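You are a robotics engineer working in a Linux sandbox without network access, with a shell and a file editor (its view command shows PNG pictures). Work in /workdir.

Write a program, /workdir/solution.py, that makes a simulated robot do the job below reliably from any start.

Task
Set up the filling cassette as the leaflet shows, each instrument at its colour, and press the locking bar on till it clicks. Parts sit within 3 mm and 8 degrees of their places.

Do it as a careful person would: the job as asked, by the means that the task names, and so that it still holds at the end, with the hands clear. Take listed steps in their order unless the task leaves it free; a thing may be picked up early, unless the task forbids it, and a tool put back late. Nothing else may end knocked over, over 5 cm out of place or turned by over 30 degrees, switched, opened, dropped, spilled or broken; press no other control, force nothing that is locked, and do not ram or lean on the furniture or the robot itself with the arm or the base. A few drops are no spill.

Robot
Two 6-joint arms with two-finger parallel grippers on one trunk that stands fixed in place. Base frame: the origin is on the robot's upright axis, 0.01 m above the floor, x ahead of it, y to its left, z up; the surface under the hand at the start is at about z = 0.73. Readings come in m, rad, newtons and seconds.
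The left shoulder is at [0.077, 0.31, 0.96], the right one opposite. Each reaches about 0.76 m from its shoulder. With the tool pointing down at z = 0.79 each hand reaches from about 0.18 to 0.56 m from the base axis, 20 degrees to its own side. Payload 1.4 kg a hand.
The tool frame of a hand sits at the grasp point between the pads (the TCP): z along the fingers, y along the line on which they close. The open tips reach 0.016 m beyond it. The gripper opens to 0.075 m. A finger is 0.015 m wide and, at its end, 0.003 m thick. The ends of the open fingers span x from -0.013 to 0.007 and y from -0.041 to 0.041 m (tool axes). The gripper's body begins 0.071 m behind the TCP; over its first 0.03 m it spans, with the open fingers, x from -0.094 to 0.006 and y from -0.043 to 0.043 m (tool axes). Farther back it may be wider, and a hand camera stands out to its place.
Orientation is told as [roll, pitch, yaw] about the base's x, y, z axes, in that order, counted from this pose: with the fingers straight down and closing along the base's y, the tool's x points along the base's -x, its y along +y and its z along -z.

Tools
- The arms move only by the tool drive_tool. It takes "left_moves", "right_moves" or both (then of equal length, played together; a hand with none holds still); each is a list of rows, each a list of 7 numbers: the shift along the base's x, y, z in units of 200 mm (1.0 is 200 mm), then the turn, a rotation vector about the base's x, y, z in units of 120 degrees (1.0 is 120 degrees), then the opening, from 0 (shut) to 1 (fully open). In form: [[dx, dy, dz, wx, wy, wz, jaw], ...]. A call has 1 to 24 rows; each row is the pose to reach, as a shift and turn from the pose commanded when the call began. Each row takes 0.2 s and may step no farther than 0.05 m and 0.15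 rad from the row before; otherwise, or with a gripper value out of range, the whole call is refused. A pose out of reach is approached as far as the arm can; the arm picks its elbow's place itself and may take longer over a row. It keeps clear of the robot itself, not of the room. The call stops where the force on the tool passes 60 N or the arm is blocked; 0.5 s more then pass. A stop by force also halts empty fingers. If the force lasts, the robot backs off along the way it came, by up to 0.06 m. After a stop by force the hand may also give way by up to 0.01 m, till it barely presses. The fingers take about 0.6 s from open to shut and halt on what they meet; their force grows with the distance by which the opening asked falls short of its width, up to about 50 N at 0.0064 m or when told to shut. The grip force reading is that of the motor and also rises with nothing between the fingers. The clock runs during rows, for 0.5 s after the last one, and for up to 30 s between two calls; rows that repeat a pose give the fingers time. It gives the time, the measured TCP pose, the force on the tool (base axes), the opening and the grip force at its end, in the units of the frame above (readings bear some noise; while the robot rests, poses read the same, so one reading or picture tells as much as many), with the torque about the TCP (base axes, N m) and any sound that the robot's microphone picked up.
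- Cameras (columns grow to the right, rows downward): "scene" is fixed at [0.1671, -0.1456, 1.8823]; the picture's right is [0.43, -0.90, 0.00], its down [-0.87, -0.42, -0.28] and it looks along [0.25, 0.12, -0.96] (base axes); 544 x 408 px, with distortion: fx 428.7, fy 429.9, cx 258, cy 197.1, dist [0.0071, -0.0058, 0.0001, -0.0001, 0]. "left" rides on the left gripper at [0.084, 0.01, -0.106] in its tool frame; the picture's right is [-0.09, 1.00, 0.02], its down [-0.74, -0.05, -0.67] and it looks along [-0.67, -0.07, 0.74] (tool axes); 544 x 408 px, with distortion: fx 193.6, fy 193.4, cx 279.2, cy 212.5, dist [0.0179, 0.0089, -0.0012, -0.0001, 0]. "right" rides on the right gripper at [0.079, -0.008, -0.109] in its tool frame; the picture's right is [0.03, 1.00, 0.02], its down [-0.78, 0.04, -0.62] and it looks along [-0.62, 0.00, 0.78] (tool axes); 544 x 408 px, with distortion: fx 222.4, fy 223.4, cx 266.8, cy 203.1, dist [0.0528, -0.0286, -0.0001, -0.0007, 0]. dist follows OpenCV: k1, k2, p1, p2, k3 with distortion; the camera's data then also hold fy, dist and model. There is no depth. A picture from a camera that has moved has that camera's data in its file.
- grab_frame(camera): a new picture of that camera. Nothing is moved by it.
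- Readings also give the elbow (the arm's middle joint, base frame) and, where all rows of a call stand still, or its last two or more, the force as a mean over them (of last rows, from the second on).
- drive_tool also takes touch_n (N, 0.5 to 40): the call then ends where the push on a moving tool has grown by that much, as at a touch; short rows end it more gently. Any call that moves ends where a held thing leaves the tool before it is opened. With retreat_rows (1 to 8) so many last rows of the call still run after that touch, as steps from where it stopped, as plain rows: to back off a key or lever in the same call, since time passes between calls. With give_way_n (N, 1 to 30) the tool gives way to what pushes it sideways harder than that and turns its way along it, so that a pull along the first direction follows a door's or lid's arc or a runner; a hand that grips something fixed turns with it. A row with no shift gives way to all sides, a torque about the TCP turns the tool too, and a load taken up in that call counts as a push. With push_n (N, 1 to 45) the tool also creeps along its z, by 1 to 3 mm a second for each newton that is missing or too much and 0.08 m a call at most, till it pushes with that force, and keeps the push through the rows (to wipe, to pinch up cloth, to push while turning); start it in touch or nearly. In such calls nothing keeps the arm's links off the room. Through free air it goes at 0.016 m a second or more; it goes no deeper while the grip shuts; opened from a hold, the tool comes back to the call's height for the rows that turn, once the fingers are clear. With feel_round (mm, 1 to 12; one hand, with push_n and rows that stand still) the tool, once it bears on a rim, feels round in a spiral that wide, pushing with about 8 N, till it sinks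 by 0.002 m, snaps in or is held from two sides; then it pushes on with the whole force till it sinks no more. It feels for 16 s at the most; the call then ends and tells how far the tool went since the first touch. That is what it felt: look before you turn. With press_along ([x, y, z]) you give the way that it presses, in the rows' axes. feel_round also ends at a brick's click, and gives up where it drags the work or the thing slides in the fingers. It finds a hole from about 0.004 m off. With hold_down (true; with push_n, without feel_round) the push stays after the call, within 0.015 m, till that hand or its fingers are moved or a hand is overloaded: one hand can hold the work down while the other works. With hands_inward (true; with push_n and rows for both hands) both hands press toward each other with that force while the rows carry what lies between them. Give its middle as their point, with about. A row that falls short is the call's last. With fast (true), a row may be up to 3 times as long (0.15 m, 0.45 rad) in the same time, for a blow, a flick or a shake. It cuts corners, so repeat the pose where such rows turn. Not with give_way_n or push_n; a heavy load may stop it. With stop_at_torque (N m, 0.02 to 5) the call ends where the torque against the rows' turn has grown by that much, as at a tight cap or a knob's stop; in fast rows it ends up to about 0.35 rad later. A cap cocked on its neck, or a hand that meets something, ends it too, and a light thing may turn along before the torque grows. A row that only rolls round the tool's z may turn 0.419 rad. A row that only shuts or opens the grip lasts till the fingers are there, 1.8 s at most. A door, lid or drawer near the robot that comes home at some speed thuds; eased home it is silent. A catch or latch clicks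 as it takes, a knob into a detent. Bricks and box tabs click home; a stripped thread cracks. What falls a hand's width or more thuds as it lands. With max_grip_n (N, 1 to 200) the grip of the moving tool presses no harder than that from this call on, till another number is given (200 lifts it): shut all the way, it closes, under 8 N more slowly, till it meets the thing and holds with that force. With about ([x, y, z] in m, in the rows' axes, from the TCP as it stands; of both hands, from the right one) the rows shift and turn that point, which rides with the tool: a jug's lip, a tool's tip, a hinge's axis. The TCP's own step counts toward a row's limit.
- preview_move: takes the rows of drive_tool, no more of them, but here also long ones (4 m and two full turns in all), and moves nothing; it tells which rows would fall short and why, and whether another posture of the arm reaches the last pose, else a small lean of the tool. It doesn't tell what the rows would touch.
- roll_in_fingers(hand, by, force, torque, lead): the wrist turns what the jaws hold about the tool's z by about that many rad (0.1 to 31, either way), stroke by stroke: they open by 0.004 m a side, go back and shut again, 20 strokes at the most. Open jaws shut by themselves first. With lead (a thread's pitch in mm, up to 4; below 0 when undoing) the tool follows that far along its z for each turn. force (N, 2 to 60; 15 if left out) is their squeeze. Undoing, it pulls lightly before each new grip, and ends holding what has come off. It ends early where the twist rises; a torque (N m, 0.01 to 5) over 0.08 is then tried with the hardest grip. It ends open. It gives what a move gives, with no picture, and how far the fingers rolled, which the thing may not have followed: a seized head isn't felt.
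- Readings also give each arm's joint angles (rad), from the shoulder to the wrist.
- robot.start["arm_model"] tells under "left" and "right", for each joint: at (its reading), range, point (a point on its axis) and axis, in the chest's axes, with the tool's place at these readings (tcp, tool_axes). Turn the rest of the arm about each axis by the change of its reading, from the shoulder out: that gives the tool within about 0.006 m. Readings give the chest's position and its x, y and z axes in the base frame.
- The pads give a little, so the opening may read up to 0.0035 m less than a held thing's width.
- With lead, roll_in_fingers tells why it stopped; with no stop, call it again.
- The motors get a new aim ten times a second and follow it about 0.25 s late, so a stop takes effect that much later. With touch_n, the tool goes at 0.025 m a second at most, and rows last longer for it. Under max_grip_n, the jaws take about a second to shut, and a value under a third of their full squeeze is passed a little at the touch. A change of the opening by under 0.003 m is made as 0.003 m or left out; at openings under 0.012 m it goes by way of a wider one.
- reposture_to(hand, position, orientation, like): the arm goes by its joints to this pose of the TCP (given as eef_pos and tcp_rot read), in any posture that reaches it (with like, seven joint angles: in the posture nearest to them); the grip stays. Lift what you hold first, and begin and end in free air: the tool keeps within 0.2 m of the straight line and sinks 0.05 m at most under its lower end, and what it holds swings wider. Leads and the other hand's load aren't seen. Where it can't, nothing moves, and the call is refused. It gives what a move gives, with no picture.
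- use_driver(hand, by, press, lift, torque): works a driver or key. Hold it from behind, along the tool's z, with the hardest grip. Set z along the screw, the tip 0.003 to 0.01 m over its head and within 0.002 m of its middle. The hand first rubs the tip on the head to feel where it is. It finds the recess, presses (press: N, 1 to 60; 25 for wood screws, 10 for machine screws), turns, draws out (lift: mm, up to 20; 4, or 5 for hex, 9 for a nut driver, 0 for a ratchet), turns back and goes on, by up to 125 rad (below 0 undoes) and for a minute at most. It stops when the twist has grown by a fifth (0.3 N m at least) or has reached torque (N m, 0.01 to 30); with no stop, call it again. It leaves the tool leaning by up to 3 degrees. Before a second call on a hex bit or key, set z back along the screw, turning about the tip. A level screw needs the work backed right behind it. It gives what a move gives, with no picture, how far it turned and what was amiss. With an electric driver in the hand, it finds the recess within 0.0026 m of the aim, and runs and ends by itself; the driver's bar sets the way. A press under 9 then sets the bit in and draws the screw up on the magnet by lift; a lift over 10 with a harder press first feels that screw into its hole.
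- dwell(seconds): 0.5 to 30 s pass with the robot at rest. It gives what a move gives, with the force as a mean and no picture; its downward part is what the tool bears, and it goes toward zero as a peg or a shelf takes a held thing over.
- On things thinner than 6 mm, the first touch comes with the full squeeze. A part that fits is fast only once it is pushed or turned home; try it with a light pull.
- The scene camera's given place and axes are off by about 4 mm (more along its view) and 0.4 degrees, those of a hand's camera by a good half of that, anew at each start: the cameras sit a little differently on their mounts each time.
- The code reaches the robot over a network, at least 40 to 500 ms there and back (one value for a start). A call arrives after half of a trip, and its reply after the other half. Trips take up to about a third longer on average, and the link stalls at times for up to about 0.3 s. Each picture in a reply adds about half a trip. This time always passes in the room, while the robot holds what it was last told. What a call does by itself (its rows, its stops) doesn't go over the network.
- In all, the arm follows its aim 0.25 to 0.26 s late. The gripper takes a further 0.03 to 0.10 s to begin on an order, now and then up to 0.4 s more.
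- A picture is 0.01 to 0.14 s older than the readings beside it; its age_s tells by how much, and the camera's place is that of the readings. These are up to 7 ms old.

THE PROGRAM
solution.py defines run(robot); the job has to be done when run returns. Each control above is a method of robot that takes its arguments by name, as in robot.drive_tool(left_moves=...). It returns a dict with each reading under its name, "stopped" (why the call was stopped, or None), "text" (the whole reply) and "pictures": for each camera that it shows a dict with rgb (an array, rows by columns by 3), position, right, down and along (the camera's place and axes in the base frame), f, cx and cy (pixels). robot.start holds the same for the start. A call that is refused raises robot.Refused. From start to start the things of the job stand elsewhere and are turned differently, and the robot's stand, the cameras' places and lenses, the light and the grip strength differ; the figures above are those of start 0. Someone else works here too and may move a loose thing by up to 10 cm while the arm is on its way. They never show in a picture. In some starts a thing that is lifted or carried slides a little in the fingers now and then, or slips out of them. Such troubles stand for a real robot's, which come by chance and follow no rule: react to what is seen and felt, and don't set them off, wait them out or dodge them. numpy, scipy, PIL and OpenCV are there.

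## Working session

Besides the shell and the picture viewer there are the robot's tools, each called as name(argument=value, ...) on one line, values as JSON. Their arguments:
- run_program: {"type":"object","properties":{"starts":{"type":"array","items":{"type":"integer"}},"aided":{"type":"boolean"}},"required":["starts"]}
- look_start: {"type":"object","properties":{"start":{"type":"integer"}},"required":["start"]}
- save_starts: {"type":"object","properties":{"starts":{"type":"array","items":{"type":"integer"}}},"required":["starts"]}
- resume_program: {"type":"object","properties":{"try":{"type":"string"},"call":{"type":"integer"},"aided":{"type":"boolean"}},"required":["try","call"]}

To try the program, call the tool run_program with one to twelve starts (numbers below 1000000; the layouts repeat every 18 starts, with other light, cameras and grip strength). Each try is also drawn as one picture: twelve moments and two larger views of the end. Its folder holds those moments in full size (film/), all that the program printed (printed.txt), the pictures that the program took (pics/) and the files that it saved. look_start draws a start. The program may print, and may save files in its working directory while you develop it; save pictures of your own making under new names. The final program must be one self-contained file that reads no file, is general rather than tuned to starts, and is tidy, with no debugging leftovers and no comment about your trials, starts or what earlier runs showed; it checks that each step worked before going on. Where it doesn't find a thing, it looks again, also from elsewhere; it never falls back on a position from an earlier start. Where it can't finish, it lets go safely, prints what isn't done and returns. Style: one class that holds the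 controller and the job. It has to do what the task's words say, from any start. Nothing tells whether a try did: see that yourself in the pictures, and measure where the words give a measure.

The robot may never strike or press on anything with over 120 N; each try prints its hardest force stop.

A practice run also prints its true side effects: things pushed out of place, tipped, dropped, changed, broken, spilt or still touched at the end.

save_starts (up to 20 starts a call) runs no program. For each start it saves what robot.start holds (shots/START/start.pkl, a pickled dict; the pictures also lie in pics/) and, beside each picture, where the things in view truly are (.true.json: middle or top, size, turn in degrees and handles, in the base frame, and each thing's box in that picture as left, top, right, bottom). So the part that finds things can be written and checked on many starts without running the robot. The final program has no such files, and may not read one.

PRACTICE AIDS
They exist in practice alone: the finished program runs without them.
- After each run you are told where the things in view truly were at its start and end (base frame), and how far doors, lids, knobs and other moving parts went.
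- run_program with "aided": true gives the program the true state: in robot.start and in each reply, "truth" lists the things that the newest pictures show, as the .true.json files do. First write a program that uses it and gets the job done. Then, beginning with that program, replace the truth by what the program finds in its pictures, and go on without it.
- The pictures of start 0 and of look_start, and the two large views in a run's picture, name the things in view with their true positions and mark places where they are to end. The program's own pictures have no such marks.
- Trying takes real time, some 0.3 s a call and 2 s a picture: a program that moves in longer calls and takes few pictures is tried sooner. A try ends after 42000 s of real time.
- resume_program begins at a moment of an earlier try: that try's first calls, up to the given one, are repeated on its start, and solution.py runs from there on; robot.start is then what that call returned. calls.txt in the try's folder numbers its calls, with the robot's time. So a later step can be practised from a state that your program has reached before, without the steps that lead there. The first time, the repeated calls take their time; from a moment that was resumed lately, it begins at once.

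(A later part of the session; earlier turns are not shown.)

View /workdir/runs/043_start500010/film.png

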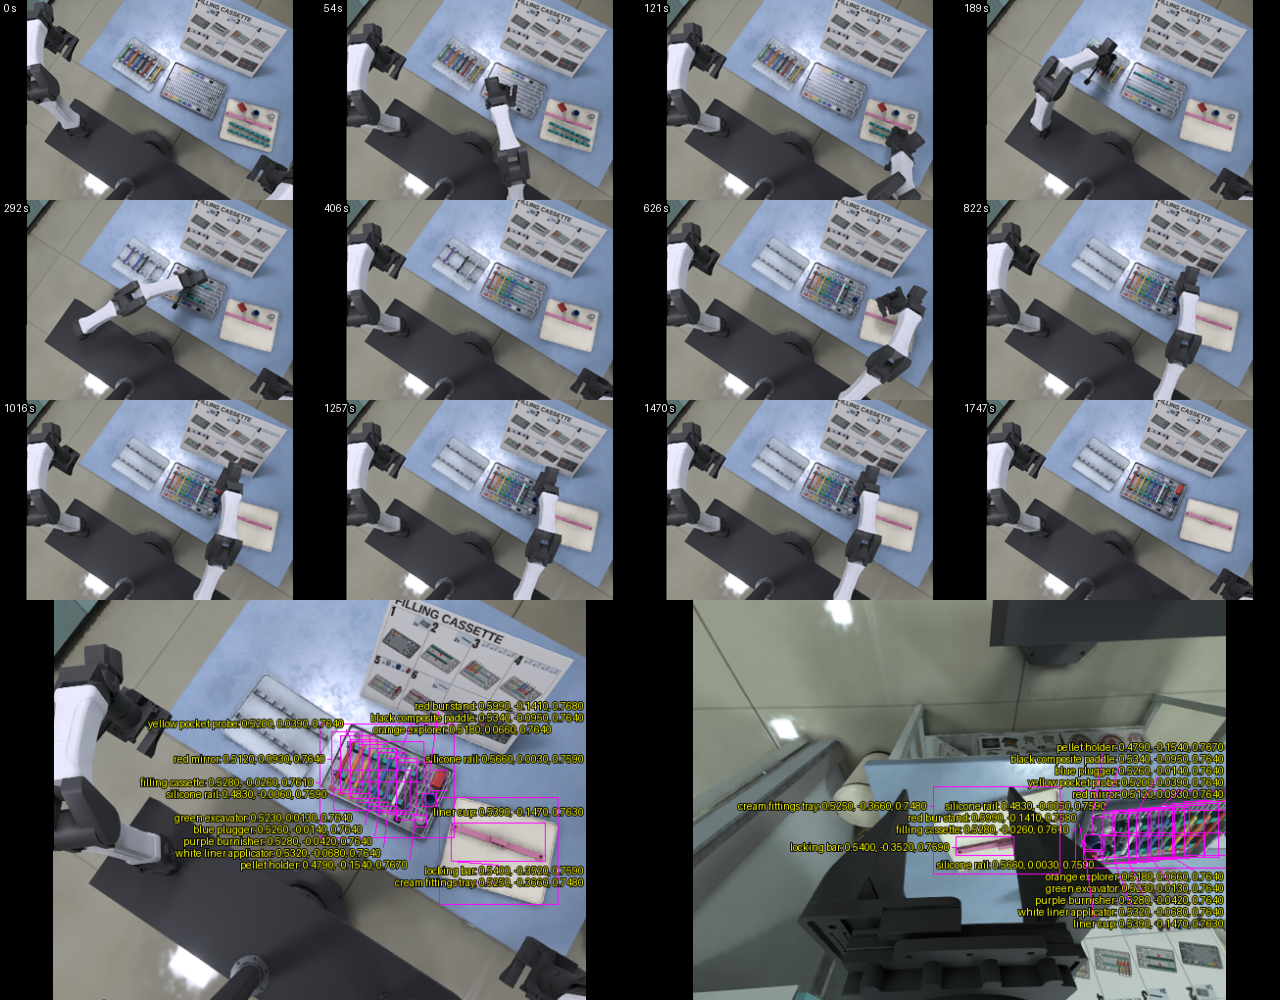

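```bash
cd /workdir && sed -n 900,1440p solution.py
```

```text
        if abs(eye[2]) - 14 < 0.22 * norm(eye) or blue.sum() < 30 or sample(view.free, pixels).min() < 0.99:
            return T
        shine = np.median(sample(view.rgb[..., 1], pixels)) / np.percentile(view.rgb[blue, 1], 90)
        wrong = shine > 0.56 if eye[2] > 0 else shine < 0.46
    return end_for_end(part, T, unit) if wrong else T


def burs_show(view, T, unit):
    """How plainly the burs show where this pose of their stand puts them: as dark lines, and as marks on its top."""
    red, sight = np.log(view.rgb[..., 0] + 25), view.camera[:3, 3] - apply(T, UP * 24.5 * unit)
    aside = np.cross(T[:3, 2], sight)
    burs = apply(T, box((-5, 5), (-14, 0, 14), range(25, 38, 2)) * unit)
    left, bur, right = sample(red, project(view, burs + aside / norm(aside) * unit * [[[-2.5]], [[0]], [[2.5]]]))
    top = project(view, apply(T, box(range(-7, 8, 2), np.linspace(-17, 17, 33), (24.5,)) * unit))
    seen = sight @ T[:3, 2] > 0.2 * norm(sight) and sample(view.free, top).mean() > 0.9
    thirds = sample(red, top).reshape(8, 3, 11)
    marks = np.median((thirds[..., [0, -1]].min(-1) - thirds.min(-1)).mean(0))
    return max(np.mean(np.minimum(left, right) - bur), 0) + seen * (marks - 0.04)


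def by_the_burs(view, T, unit):
    """The bur stand's pose, turned so that its burs are on the face where they show."""
    middle = pose(UP * 12.4 * unit)
    poses = [T @ middle @ turn("y", angle) @ inv(middle) for angle in (0, 90, 180, 270)]
    return max(poses, key=lambda P: burs_show(view, P, unit) + 0.017 * (P is poses[0]) - (P[2, 2] < -0.7))


# ---------------------------------------------------------------- grips and clearance

PLAY = 3.2 * MM
GRIP_FORCE = 25
CELL, CELLS = 0.0005, 400


def grips(kind, lying, unit):
    """All ways to take a part from above as it lies: tool poses in its frame, with widths and costs."""
    tools, widths, costs = [], [], []
    for middle, axis, width, reach, cost in kind.grips:
        for side in (1, -1):
            x, y, z = side * lying[:3, :3] @ axis
            level = pose(R=rot(UP * np.arctan2(-x, y)) @ rot(ALONG * np.arcsin(np.clip(z, -1, 1))))
            for pitch in range(-30, 46, 5) if abs(z) < 0.6 else ():
                T = level @ turn("y", -pitch) @ DOWN
                lowest = 7 * MM * (abs(T[2, 0]) + abs(T[2, 2]))
                shift = level[:3, 2] * (lowest - reach * unit)
                tools.append(inv(lying) @ pose(apply(lying, np.array(middle) * unit) + shift) @ T @ pose(-PAD))
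                widths.append(width * unit)
                costs.append(cost + 30 * max(abs(z) - 0.4, 0))
    tools, widths, costs = np.reshape(tools, (-1, 4, 4)), np.array(widths), np.array(costs, float)
    for width in set(widths) if len(kind.solids) > 1 else ():
        fingers = gripper_points(width + 2 * PLAY)
        points = placed(tools[widths == width], fingers[fingers[:, 2] > -0.015]) / unit
        apart = abs(points - np.clip(points, kind.solids[0].min(0), kind.solids[0].max(0))).max(-1).min(-1)
        costs[widths == width] += np.where(apart < 0.3, np.inf, 0)
    return tools, widths, costs


def placed(tools, points):
    return points @ tools[:, :3, :3].transpose(0, 2, 1) + tools[:, None, :3, 3]


def lean_cost(tools):
    """Least for a tool that points about down, where its camera sees best."""
    pitch = np.degrees(np.arctan2(-tools[..., 2, 0], -tools[..., 2, 2]))
    allowed = (pitch > -36) & (pitch < 48) & (tools[..., 2, 2] < -0.6)
    return np.where(allowed, ((pitch - 5) / 35) ** 2 + np.maximum(pitch - 30, 0) / 8, np.inf)


def reach_cost(hand, tools):
    """Zero where the arm takes a tool pose, and one well above it, with ease; infinite where it can't."""
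    q, margin = joints(hand, tools)
    margin = np.minimum(margin, joints(hand, raised(tools, 0.06))[1])
    return np.where(margin > 0.06, 20 * np.maximum(0.4 - margin, 0) ** 2 + 0.1 * abs(q[..., 5]), np.inf)


def relief(middle, solids, margin):
    """Map of the heights of bodies around a place, each grown sideways by the margin."""
    heights = np.zeros((2 * CELLS,) * 2, np.float32)
    for solid in sorted(solids, key=lambda s: s[:, 2].max()):
        corners = cv2.convexHull(np.round((solid[:, :2] - middle[:2]) / CELL + CELLS).astype(np.int32))
        cv2.fillConvexPoly(heights, corners, float(solid[:, 2].max()))
        cv2.polylines(heights, [corners], True, float(solid[:, 2].max()), round(2 * margin / CELL))
    return heights


def intrusion(heights, middle, points):
    """How deep points (..., n, 3) reach into the bodies of a relief."""
    cells = np.clip((points[..., :2] - middle[:2]) / CELL + CELLS + 0.5, 0, 2 * CELLS - 1).astype(int)
    return (heights[cells[..., 1], cells[..., 0]] - points[..., 2]).max(-1)


def crowding(room, tools, openings):
    """Zero where the open gripper has ample room; infinite where it would run into something."""
    costs = np.zeros(len(tools))
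    for opening in set(openings):
        local, chosen = gripper_points(opening), openings == opening
        points = placed(tools[chosen], local)
        points[..., 2] -= np.clip(-0.1 * local[:, 2], 0, 0.008)
        tight, wide = (intrusion(heights, room.middle, points) for heights in room.reliefs)
        costs[chosen] = np.where(tight > 0.3 * MM, np.inf, np.clip(wide / (3 * MM), 0, 1.5))
    return costs


# ---------------------------------------------------------------- the job

class CassetteJob:
    """The controller of both arms, and the job. A RuntimeError stands for a step that has to be tried anew."""

    def __init__(self, robot):
        self.robot = robot
        self.reply = robot.start
        self.unit = MM
        self.cassette = pose([0.45, -0.05, 0.745]) @ turn("z", -90)
        self.table = 0.74
        self.parts = make_parts()
        self.vacated = []
        self.astray = False
        self.dragged = []
        self.slack = 0
        self.clicked = False
        self.chance = np.random.default_rng(0)
        self.balance = {}
        self.arms = {}
        for hand in HANDS:
            told = self.read(hand)
            mount = inv(told) @ self.camera_pose(robot.start["pictures"][hand])
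            self.arms[hand] = Record(command=told, doubt=0.0, jaw=1.0, told_mount=mount, mount=mount,
                                     offsets=np.zeros(6), sag=np.zeros(6),
                                     held=None, hold=None, anchor=None, bias=None, lifted=False)

    # ------------------------------------------------------------ moving

    def read(self, hand):
        R = Rotation.from_euler("xyz", self.reply[hand + "_tcp_rot"]).as_matrix()
        return pose(self.reply[hand + "_eef_pos"], R) @ DOWN

    def gap(self, hand):
        return self.reply[hand + "_finger_gap"]

    def modelled(self, hand, told):
        """The true pose of the tool for a pose as the motors tell it."""
        arm, q = self.arms[hand], joints(hand, told)[0]
        bent = chain(hand, q + arm.offsets + arm.sag * gravity_torque(hand, q))[0]
        return nudged(told, difference(bent, chain(hand, q)[0]))

    def as_told(self, hand, true):
        told = true
        for _ in range(3):
            told = nudged(told, difference(true, self.modelled(hand, told)))
        return told

    def tool(self, hand):
        return self.modelled(hand, self.read(hand))

    def drive(self, hand, poses, **options):
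        """Plays commanded poses. A stop on the way is an error; the command is then about where the tool is."""
        arm = self.arms[hand]
        for first in range(0, len(poses), 24):
            batch = poses[first:first + 24]
            steps = [difference(T, arm.command) / ([0.2] * 3 + [np.radians(120)] * 3) for T in batch]
            rows = [[*map(float, step), float(arm.jaw)] for step in steps]
            self.reply = self.robot.drive_tool(**{hand + "_moves": rows}, **options)
            short = "out of reach" in self.reply["text"] and distance(self.read(hand), batch[-1], 0.15) > 0.012
            trouble = "a pose is out of reach" if short else self.reply["stopped"]
            arm.command, arm.doubt = (self.read(hand), 1.0) if trouble else (batch[-1], arm.doubt)
            self.clicked |= any(word in str(self.reply.get("heard")) for word in ("snap", "click"))
            if arm.held:
                arm.held.pose = self.tool(hand) @ arm.hold
            if trouble:
                raise RuntimeError(trouble)

    def move(self, hand, *targets, step=0.035):
        """Takes the tool through true poses. A command in doubt is averaged from where such moves end."""
        arm = self.arms[hand]
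        poses = [arm.command]
        for target in targets:
            poses += path(hand, poses[-1], self.as_told(hand, target), step)
        self.drive(hand, poses[1:] + poses[-1:] * 2)
        lag = difference(self.read(hand), arm.command)
        arm.doubt = 1.0 if distance(self.read(hand), arm.command, 0.15) > 0.009 else arm.doubt
        arm.command, arm.doubt = nudged(arm.command, arm.doubt * lag), arm.doubt / (1 + arm.doubt)

    def shift(self, hand, change, **options):
        """A short, slow move by a shift and turn from the commanded pose."""
        start, count = self.arms[hand].command, int(norm(change * [1, 1, 1, 0.1, 0.1, 0.1]) / 0.004) + 1
        self.drive(hand, [nudged(start, change * (k + 1) / count) for k in range(count)], **options)

    def steer(self, hand, target, share):
        """A short move to a true pose. The command leads by this share of what friction now holds the arm back."""
        command, limit = self.arms[hand].command, np.array([0.005] * 3 + [0.03] * 3)
        lead = np.clip(share * difference(command, self.read(hand)), -limit, limit)
        self.shift(hand, difference(nudged(self.as_told(hand, target), lead), command))

    def settle(self, hand, target, tolerance):
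        """Steers till the tool is within about the tolerance of a true pose."""
        for count in range(5):
            error = norm(difference(target, self.tool(hand)) * [1, 1, 0.5, 0.04, 0.04, 0.08])
            if error < tolerance * (1 + 0.2 * count):
                return
            self.steer(hand, target, 0.55 if error > 0.004 else 0.75)

    def sink(self, hand, target):
        self.steer(hand, raised(target, -MM), 0.45)

    def set_jaw(self, hand, gap, **options):
        arm = self.arms[hand]
        arm.jaw = np.clip(gap / JAW, 0, 1)
        self.drive(hand, [arm.command] * 2, **options)

    def travel(self, hand, target, height):
        """Up to the height at least, across, and down to the target."""
        self.move(hand, *[raised(T, max(height - T[2, 3], 0)) for T in (self.tool(hand), target)], target)

    def park(self, hand):
        target = pose([0.24, 0.48 * SIDE[hand], 0.96]) @ DOWN
        if norm(difference(target, self.tool(hand))[:3]) > 0.05:
            self.travel(hand, target, self.cassette[2, 3] + 0.1)

    def bring_in(self, hand, target):
        """Takes an empty hand to a pose, with the other hand out of its way."""
        self.park(HANDS[hand == HANDS[0]])
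        self.arms[hand].jaw = 1.0
        self.travel(hand, target, self.cassette[2, 3] + 0.09)

    # ------------------------------------------------------------ looking

    @staticmethod
    def camera_pose(picture):
        u, _, v = np.linalg.svd(np.array([picture["right"], picture["down"], picture["along"]], float).T)
        return pose(picture["position"], u @ v)

    def look(self, camera):
        picture = self.robot.grab_frame(camera=camera)["pictures"][camera]
        K = np.array([[picture["f"], 0, picture["cx"]], [0, picture.get("fy", picture["f"]), picture["cy"]], [0, 0, 1]])
        rgb = picture["rgb"].astype(np.float32) * self.balance.get(camera, np.float32(1))
        view = Record(name=camera, rgb=rgb, K=K, dist=np.array(picture.get("dist", np.zeros(5)), float),
                      camera=self.camera_pose(picture), free=np.ones(rgb.shape[:2], np.float32), maps={})
        if camera in HANDS:
            arm = self.arms[camera]
            view.told = view.camera @ inv(arm.told_mount)
            view.tool = self.modelled(camera, view.told)
            view.camera = view.tool @ arm.mount
            view.free -= cover(view, [apply(view.tool, h) for h in gripper_hulls(self.gap(camera))], 2)
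        return view

    def balance_colours(self, view, cassette):
        """Takes the cassette's steel floor for grey."""
        pixels = project(view, apply(cassette, (SLOTS + [5, 0, 0]) * self.unit))
        colours = sample(view.rgb, pixels)[sample(view.free, pixels) > 0.99]
        colours = colours[colours.max(1) < 235]
        if len(colours) > 20 and view.name not in self.balance:
            self.balance[view.name] = np.median(colours.mean(1, keepdims=True) / (colours + 1), axis=0)

    # ------------------------------------------------------------ calibrating

    def find_cassette(self, hand):
        """Looks over the table from several places till the cassette is seen."""
        for y, z, yaw in ((0.1, 0.92, 0), (-0.03, 0.95, -20), (0.2, 0.9, -35), (0.3, 1.0, 0)):
            target = pose([0.4, y * SIDE[hand], z]) @ turn("z", yaw * SIDE[hand]) @ turn("y", -20) @ DOWN
            self.travel(hand, target, 0.88)
            view = self.look(hand)
            found = search_cassette(view, self.cassette, self.unit, view.free)
            if found is not None:
                self.balance_colours(view, found)
                return view, found
        raise RuntimeError("the cassette was not found")

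    def survey_poses(self, hand, centre, count):
        """Reachable poses, as different as can be, from which the camera sees the cassette."""
        poses = []
        for yaw in range(-90, 91, 15):
            for pitch in (-30, -15, 0, 10):
                for roll in (-20, 0, 20):
                    for away in (0.2, 0.26, 0.32):
                        T = turn("z", yaw) @ turn("y", pitch) @ turn("x", roll) @ DOWN
                        poses.append(pose(centre) @ T @ pose(np.array([0.3, 0, -0.95]) * away - [0.08, 0, -0.11]))
        poses = np.array(poses)
        q, margin = joints(hand, poses)
        good = (margin > 0.25) & (poses[:, 2, 3] > centre[2] + 0.09) & (poses[:, 0, 3] < centre[0] + 0.04)
        poses, q = poses[good], q[good] * [2, 1, 1, 1, 1.5, 0.6]
        chosen = [int(norm(q - q.mean(0), axis=1).argmax())]
        while len(chosen) < count:
            chosen.append(int(norm(q[:, None] - q[chosen], axis=2).min(1).argmax()))
        return poses[sorted(chosen, key=lambda i: q[i, 5])]

    def calibrate(self):
        """Finds the joints' offsets and sag, the cameras' mounts, and the cassette's pose and size."""
        sights, tips = {}, {}
        for hand, other in (HANDS[::-1], HANDS):
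            self.park(other)
            sights[hand] = [self.find_cassette(hand)]
            self.cassette = self.levelled(sights[hand][0][1], self.cassette[2, 3])
            for target in self.survey_poses(hand, self.cassette[:3, 3], 7):
                self.move(hand, target)
                view = self.look(hand)
                found = search_cassette(view, sights[hand][-1][1], self.unit, view.free)
                if found is not None:
                    sights[hand].append((view, found))
            if len(sights[hand]) < 4:
                raise RuntimeError("the cassette could not be seen well enough to calibrate the arms")
            tips[hand] = finger_tips([view for view, _ in sights[hand]])
        self.solve_calibration(sights, tips)

    @staticmethod
    def levelled(T, height):
        return pose([T[0, 3], T[1, 3], height], rot(UP * np.arctan2(T[1, 0], T[0, 0])))

    def solve_calibration(self, sights, tips):
        usual_sag = np.array([0, 0.5, 3, 7, 8, 0]) / 1000
        arm_spread = np.r_[[0.04] * 6, np.array([0.01, 1, 3, 3, 5, 0.01]) / 1000, [0.0025] * 3, [0.004] * 3]
        spread = np.r_[arm_spread, arm_spread, [0.05] * 3, 0.001, 0.001, 0.2, 0.05]
        data = {}
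        for hand in HANDS:
            angles = [joints(hand, view.told)[0] for view, _ in sights[hand]]
            data[hand] = [(q, gravity_torque(hand, q), inv(found) @ view.camera)
                          for q, (view, found) in zip(angles, sights[hand])]

        def errors(x):
            v, out = x * spread, []
            for hand, own in zip(HANDS, v[:36].reshape(2, 18)):
                told_mount = self.arms[hand].told_mount
                mount = told_mount @ twist(own[12:])
                for q, torque, camera in data[hand]:
                    seen = self.cassette @ twist(v[36:42]) @ pose(camera[:3, 3] * (1 + v[42]), camera[:3, :3])
                    model = chain(hand, q + own[:6] + (usual_sag + own[6:12]) * torque)[0]
                    error = difference(model, seen @ inv(mount)) / ([0.0006] * 3 + [0.002] * 3)
                    out.append(error / (1 + error @ error / 20) ** 0.25)
                if tips[hand] is not None:
                    out.append((apply(mount @ inv(told_mount), tips[hand]) - FINGER_TIP * [1, 0, 1])
                               / [0.0004, 0.00015, 0.0005])
            return np.concatenate(out + [x])

        v = least_squares(errors, np.zeros(len(spread)), max_nfev=30).x * spread
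        for hand, own in zip(HANDS, v[:36].reshape(2, 18)):
            arm = self.arms[hand]
            arm.offsets, arm.sag, arm.mount = own[:6], usual_sag + own[6:12], arm.told_mount @ twist(own[12:])
        found = self.cassette @ twist(v[36:42])
        self.cassette = self.levelled(found, found[2, 3])
        self.unit *= 1 + v[42]
        self.table = self.cassette[2, 3] - FLOOR_HEIGHT * self.unit

    # ------------------------------------------------------------ keeping track of things

    def seat(self, part):
        return self.cassette @ pose(part.place * self.unit) @ turn("z", part.yaw)

    def solids(self, part, T=None):
        return [apply(part.pose if T is None else T, solid * self.unit) for solid in part.kind.solids]

    def foot(self, part, T):
        return apply(T, part.kind.shape.corners * self.unit)[:, 2].min()

    def others(self, part=None):
        return [other for other in self.parts if other is not part and other.pose is not None]

    def screens(self, part):
        """Everything that may hide some of this part."""
        return self.others(part) + [Record(pose=self.cassette, kind=PATTERN.kind)]

    def over_cassette(self, T):
        return (abs((inv(self.cassette) @ T)[:2, 3]) < OUTLINE * self.unit).all()

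    def offset(self, part, T, goal):
        """The largest distance, sideways and in height, of the part's ends from where they should be."""
        points = part.kind.ends * self.unit
        error = min((apply(T @ option, points) - apply(goal, points) for option in part.turns[:2]), key=norm)
        return norm(error[:, :2], axis=1).max(), abs(error[:, 2]).max()

    def move_cassette(self, found):
        """Takes a new pose for the cassette and for all that lies in it."""
        held = [arm.held for arm in self.arms.values()]
        for part in self.others():
            if self.over_cassette(part.pose) and not any(part is other for other in held):
                part.pose = found @ inv(self.cassette) @ part.pose
        self.cassette = found

    def sight_cassette(self, view):
        """Measures the cassette's pose anew, as this hand in this posture sees it."""
        level = self.levelled(self.cassette, self.table + FLOOR_HEIGHT * self.unit)
        for guess, shift in ((self.cassette, 0.0025), (level, 0.002), (level, 0.005)):
            found = track_cassette(view, guess, shift, self.unit, self.others())
            if found is not None:
                return self.move_cassette(found)
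        self.astray = True
        raise RuntimeError("the cassette is not where it was")

    def regain_cassette(self):
        """Finds the cassette after it has been moved."""
        hand = HANDS[int(self.cassette[1, 3] + self.chance.normal(0, 0.05) > 0)]
        self.park(HANDS[hand == HANDS[0]])
        self.arms[hand].jaw = 1.0
        self.move_cassette(self.levelled(self.find_cassette(hand)[1], self.table + FLOOR_HEIGHT * self.unit))
        self.astray = False

    def at_rest(self, part, T, limit=0.03):
        """The pose with a tilt under the limit taken out; an instrument's roll is taken as none."""
        if part.kind is HANDLE:
            slope = np.arcsin(T[2, 0]) if abs(T[2, 0]) > limit else 0.0
            return pose(T[:3, 3], rot(UP * np.arctan2(T[1, 0], T[0, 0])) @ rot(-ACROSS * slope))
        index = abs(T[2, :3]).argmax()
        lean = np.cross(T[:3, index] * np.sign(T[2, index]), UP)
        middle = pose(part.kind.shape.points.mean(0) * self.unit)
        return nudged(T @ middle, np.r_[0, 0, 0, lean]) @ inv(middle) if norm(lean) < limit else T

    def grounded(self, view, part, T):
        """The pose, drawn toward the camera till the part does not reach into the cassette's floor or the table."""
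        floor = self.cassette if self.over_cassette(T) else pose(UP * (self.table - 0.5 * MM))
        sight = view.camera[:3, 3] - T[:3, 3]
        return pose(sight / sight[2] * max(-self.foot(part, inv(floor) @ T), 0)) @ T

    def fit(self, view, part, guess, frame, spread):
        """A fit of a lying part, with what its outline leaves open settled by other signs; or None."""
        fit = fit_part(view, part, guess, frame, spread, self.unit, self.screens(part))
        if fit and part.kind is STAND:
            fit.pose = by_the_burs(view, fit.pose, self.unit)
        if fit and len(part.turns) > 2:
            fit.pose = right_way_round(view, part, fit.pose, self.unit)
        if fit and part.kind.long:
            shift = by_the_ends(view, part, fit.pose, self.unit) @ inv(fit.pose)
            if norm(shift[:3, 3]) > 4 * MM:
                other = fit_part(view, part, shift @ fit.pose, shift @ frame, spread, self.unit, self.screens(part))
                fit = max(fit, other, key=merit)
        return fit

    def refit(self, view, part, guess, shift, depth, tilt=0.005, ease=0.0):
        """A convincing fit of a lying part within about this shift, depth and tilt of a guess; or None."""
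        guess = self.at_rest(part, guess)
        corners = part.kind.shape.corners * self.unit
        yaw = 1e-4 if len(part.turns) > 2 and abs(guess[2, 2]) > 0.9 else min(shift / corners.max(), 0.15)
        frame = guess if part.kind is HANDLE else pose(apply(guess, corners.mean(0)))
        spread = np.diag([shift, shift, 0, 1e-4 if part.kind is HANDLE else tilt, tilt, yaw])
        eye = apply(inv(frame), view.camera[:3, 3])
        spread[2, :3] = depth * eye / norm(eye)
        fit = self.fit(view, part, guess, frame, spread)
        return fit if convincing(part, fit, ease) and not self.belied(view, part, fit.pose) else None

    def belied(self, view, part, T):
        """Whether things show that a part at this pose would hide: a rail's teeth, or the slots behind the holder."""
        if part.kind is not HOLDER:
            return part.kind is RAIL and T[2, 2] < -0.7 and teeth_show(view, T, self.unit)
        if "floor" not in view.maps:
            spread = np.diag([0.002] * 3 + [0.005] * 3)
            view.maps["floor"] = fit_part(view, PATTERN, self.cassette, view.tool, spread, self.unit, self.others(part))
        if view.maps["floor"] is None:
            return False
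        edges, eye = view.maps["floor"].edges, apply(inv(T), view.camera[:3, 3]) / self.unit
        behind = hidden(part.kind.shape, eye, apply(inv(T), edges.points) / self.unit) * edges.weights
        return behind @ agreement(*match_edges(view, edges)) > 0.34 * (behind.sum() + 6)

    def locate(self, view, part, just_seen=False):
        """Measures the pose of a lying part from close by. Unless it was just seen, it may also lie in another way."""
        shift, ease = (0.0015, 0.13) if just_seen else (0.004, 0.03)
        before, level = part.pose, self.at_rest(part, part.pose, 0.7)
        depth = 0.0015 + 1.5 * shift
        fits = [self.refit(view, part, level, shift, depth, ease=ease)]
        if not fits[0] or fits[0].edge < 0.6 or not np.allclose(level, self.at_rest(part, before)):
            fits += [self.refit(view, part, level, 2 * shift, depth),
                     self.refit(view, part, before, shift, depth, 30 * shift, ease)]
            if not just_seen and any(fits) and part.kind is not HANDLE:
                fits.append(self.detect(view, part, before[:2, 3], True, 0.04))
        best = fits[np.argmax([merit(fit) - 0.05 * rank for rank, fit in enumerate(fits)])]
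        if best is None:
            part.last, part.pose = before if part.last is None else part.last, None
            raise RuntimeError(f"the {part.name} is not where it was")
        if len(part.turns) > 2 and best.pose[:2, 2] @ before[:2, 2] < -0.4:
            best.pose = right_way_round(view, part, end_for_end(part, best.pose, self.unit), self.unit)
        part.last = part.pose = self.grounded(view, part, best.pose)

    def judge(self, view, part, leeway):
        """Looks whether a part is in its seat; it counts as seated within the leeway of its place."""
        seat = self.seat(part)
        spreads = [np.diag([0.002, 0.0015, rise, 15 * rise, 15 * rise, 0.015]) for rise in (0.00005, 0.003)]
        fit, loose = (self.fit(view, part, seat, seat, spread) for spread in spreads)
        inside = convincing(part, fit) and (abs((inv(seat) @ fit.pose)[:3, 3]) < [0.007, 0.003, 0.003]).all()
        if inside and loose and loose.edge > fit.edge + 0.06:
            inside = self.offset(part, loose.pose, seat)[1] < 0.0035
        part.seated = inside and norm((inv(seat) @ fit.pose)[:2, 3] * [1, part.kind is not HANDLE]) < leeway
        if inside:
            part.pose = fit.pose
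        return inside

    def detect(self, view, part, around, thorough, radius=0.4):
        """The best fit of a part within a radius of a place, or None; if thorough, also a toppled or doubtful one."""
        best, lead = None, -np.inf
        levels = [16, 3, 30][:2 + thorough] if part.kind is HANDLE else [5, 22][:1 + (thorough and part.kind.long)]
        heights = self.table + np.array(levels) * self.unit
        starts = [T for rest in part.kind.rests[:None if thorough or part.kind.long else 1] for height in heights
                  for T in part_candidates(view, part, rest, np.r_[around, height], self.unit)]
        for T in starts:
            away = norm(T[:2, 3] - around)
            for tilt in (0.005, 0.15)[:1 + thorough] if away < radius else ():
                fit = self.refit(view, part, T, 0.004 if part.kind.long else 0.0055, 0.004 + 0.03 * tilt, tilt)
                if fit and fit.share > 0.5 and self.possible(part, fit.pose):
                    score = credit(view, part, fit, self.unit) - 0.7 * tilt
                    score -= 0.1 * sum(norm((fit.pose - mirage)[:2, 3]) < 0.025 for mirage in part.mirages)
                    if score > -0.2 * thorough and score - away > lead:
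                        best, lead = fit, score - away
        return best if best and (thorough or best.share > 0.7) else None

    def possible(self, part, T):
        """Whether a part could lie at this pose: about on the table, within reach, and not where another part is."""
        middle = apply(T, part.kind.shape.corners.mean(0) * self.unit)
        for other in self.others(part):
            corners, own = other.kind.shape.corners, apply(inv(other.pose), middle) / self.unit
            margin = 10 if other.colour == part.colour or not (part.kind.long or other.kind.long) else 2
            if (abs(own - np.clip(own, corners.min(0), corners.max(0)))).sum() < margin:
                return False
        reach = min(norm((middle - shoulder(hand))[:2]) for hand in HANDS)
        return reach < 0.72 and -0.008 < self.foot(part, T) - self.table < 0.04

    def adopt(self, view, part, fit):
        """Takes a fit as the part's pose. The mirror counts as found only when it shows at which end its head is."""
        part.pose = fit and self.grounded(view, part, self.at_rest(part, fit.pose))
        if fit and len(part.turns) == 1:
            lead = mirror_lead(view, part.pose, self.unit)
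            lead += 0 if part.last is None else 0.06 * part.pose[:3, 0] @ part.last[:3, 0]
            part.pose = None if abs(lead) < 0.04 else part.pose @ turn("z", 0 if lead > 0 else 180)

    def look_at(self, aim, away, heading=0):
        """A picture of a place on the table by the hand that gets there best; None if neither does."""
        poses, costs = [], []
        for yaw in range(-90, 91, 15):
            for pitch in range(-20, 31, 10):
                T = pose(aim) @ turn("z", yaw) @ turn("y", -pitch) @ DOWN
                poses.append(T @ pose(np.array([0.33, 0, -0.94]) * away - [0.08, 0, -0.11]))
                too_low = poses[-1][2, 3] < self.table + 0.08
                costs.append(abs(pitch + 5) / 20 + abs(yaw - heading) / 60 + 100 * too_low)
        costs = np.array([costs + reach_cost(hand, np.array(poses)) for hand in HANDS])
        costs += [[norm(self.tool(hand)[:2, 3] - aim[:2])] for hand in HANDS]
        if costs.min() > 100:
            return None
        side, index = np.unravel_index(costs.argmin(), costs.shape)
        self.bring_in(HANDS[side], poses[index])
        return self.look(HANDS[side])

    def confirm(self, first, part, least):
        """Looks at a find from another side too, and keeps the pose with most credit in both, if that is enough."""
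        found, heading = part.pose, np.degrees(np.arctan2(-first.tool[0, 1], first.tool[1, 1]))
        second = self.look_at(found[:3, 3], 0.19, heading - np.copysign(55, heading))
        if second:
            rival = self.detect(second, part, found[:2, 3], True, 0.04)
```

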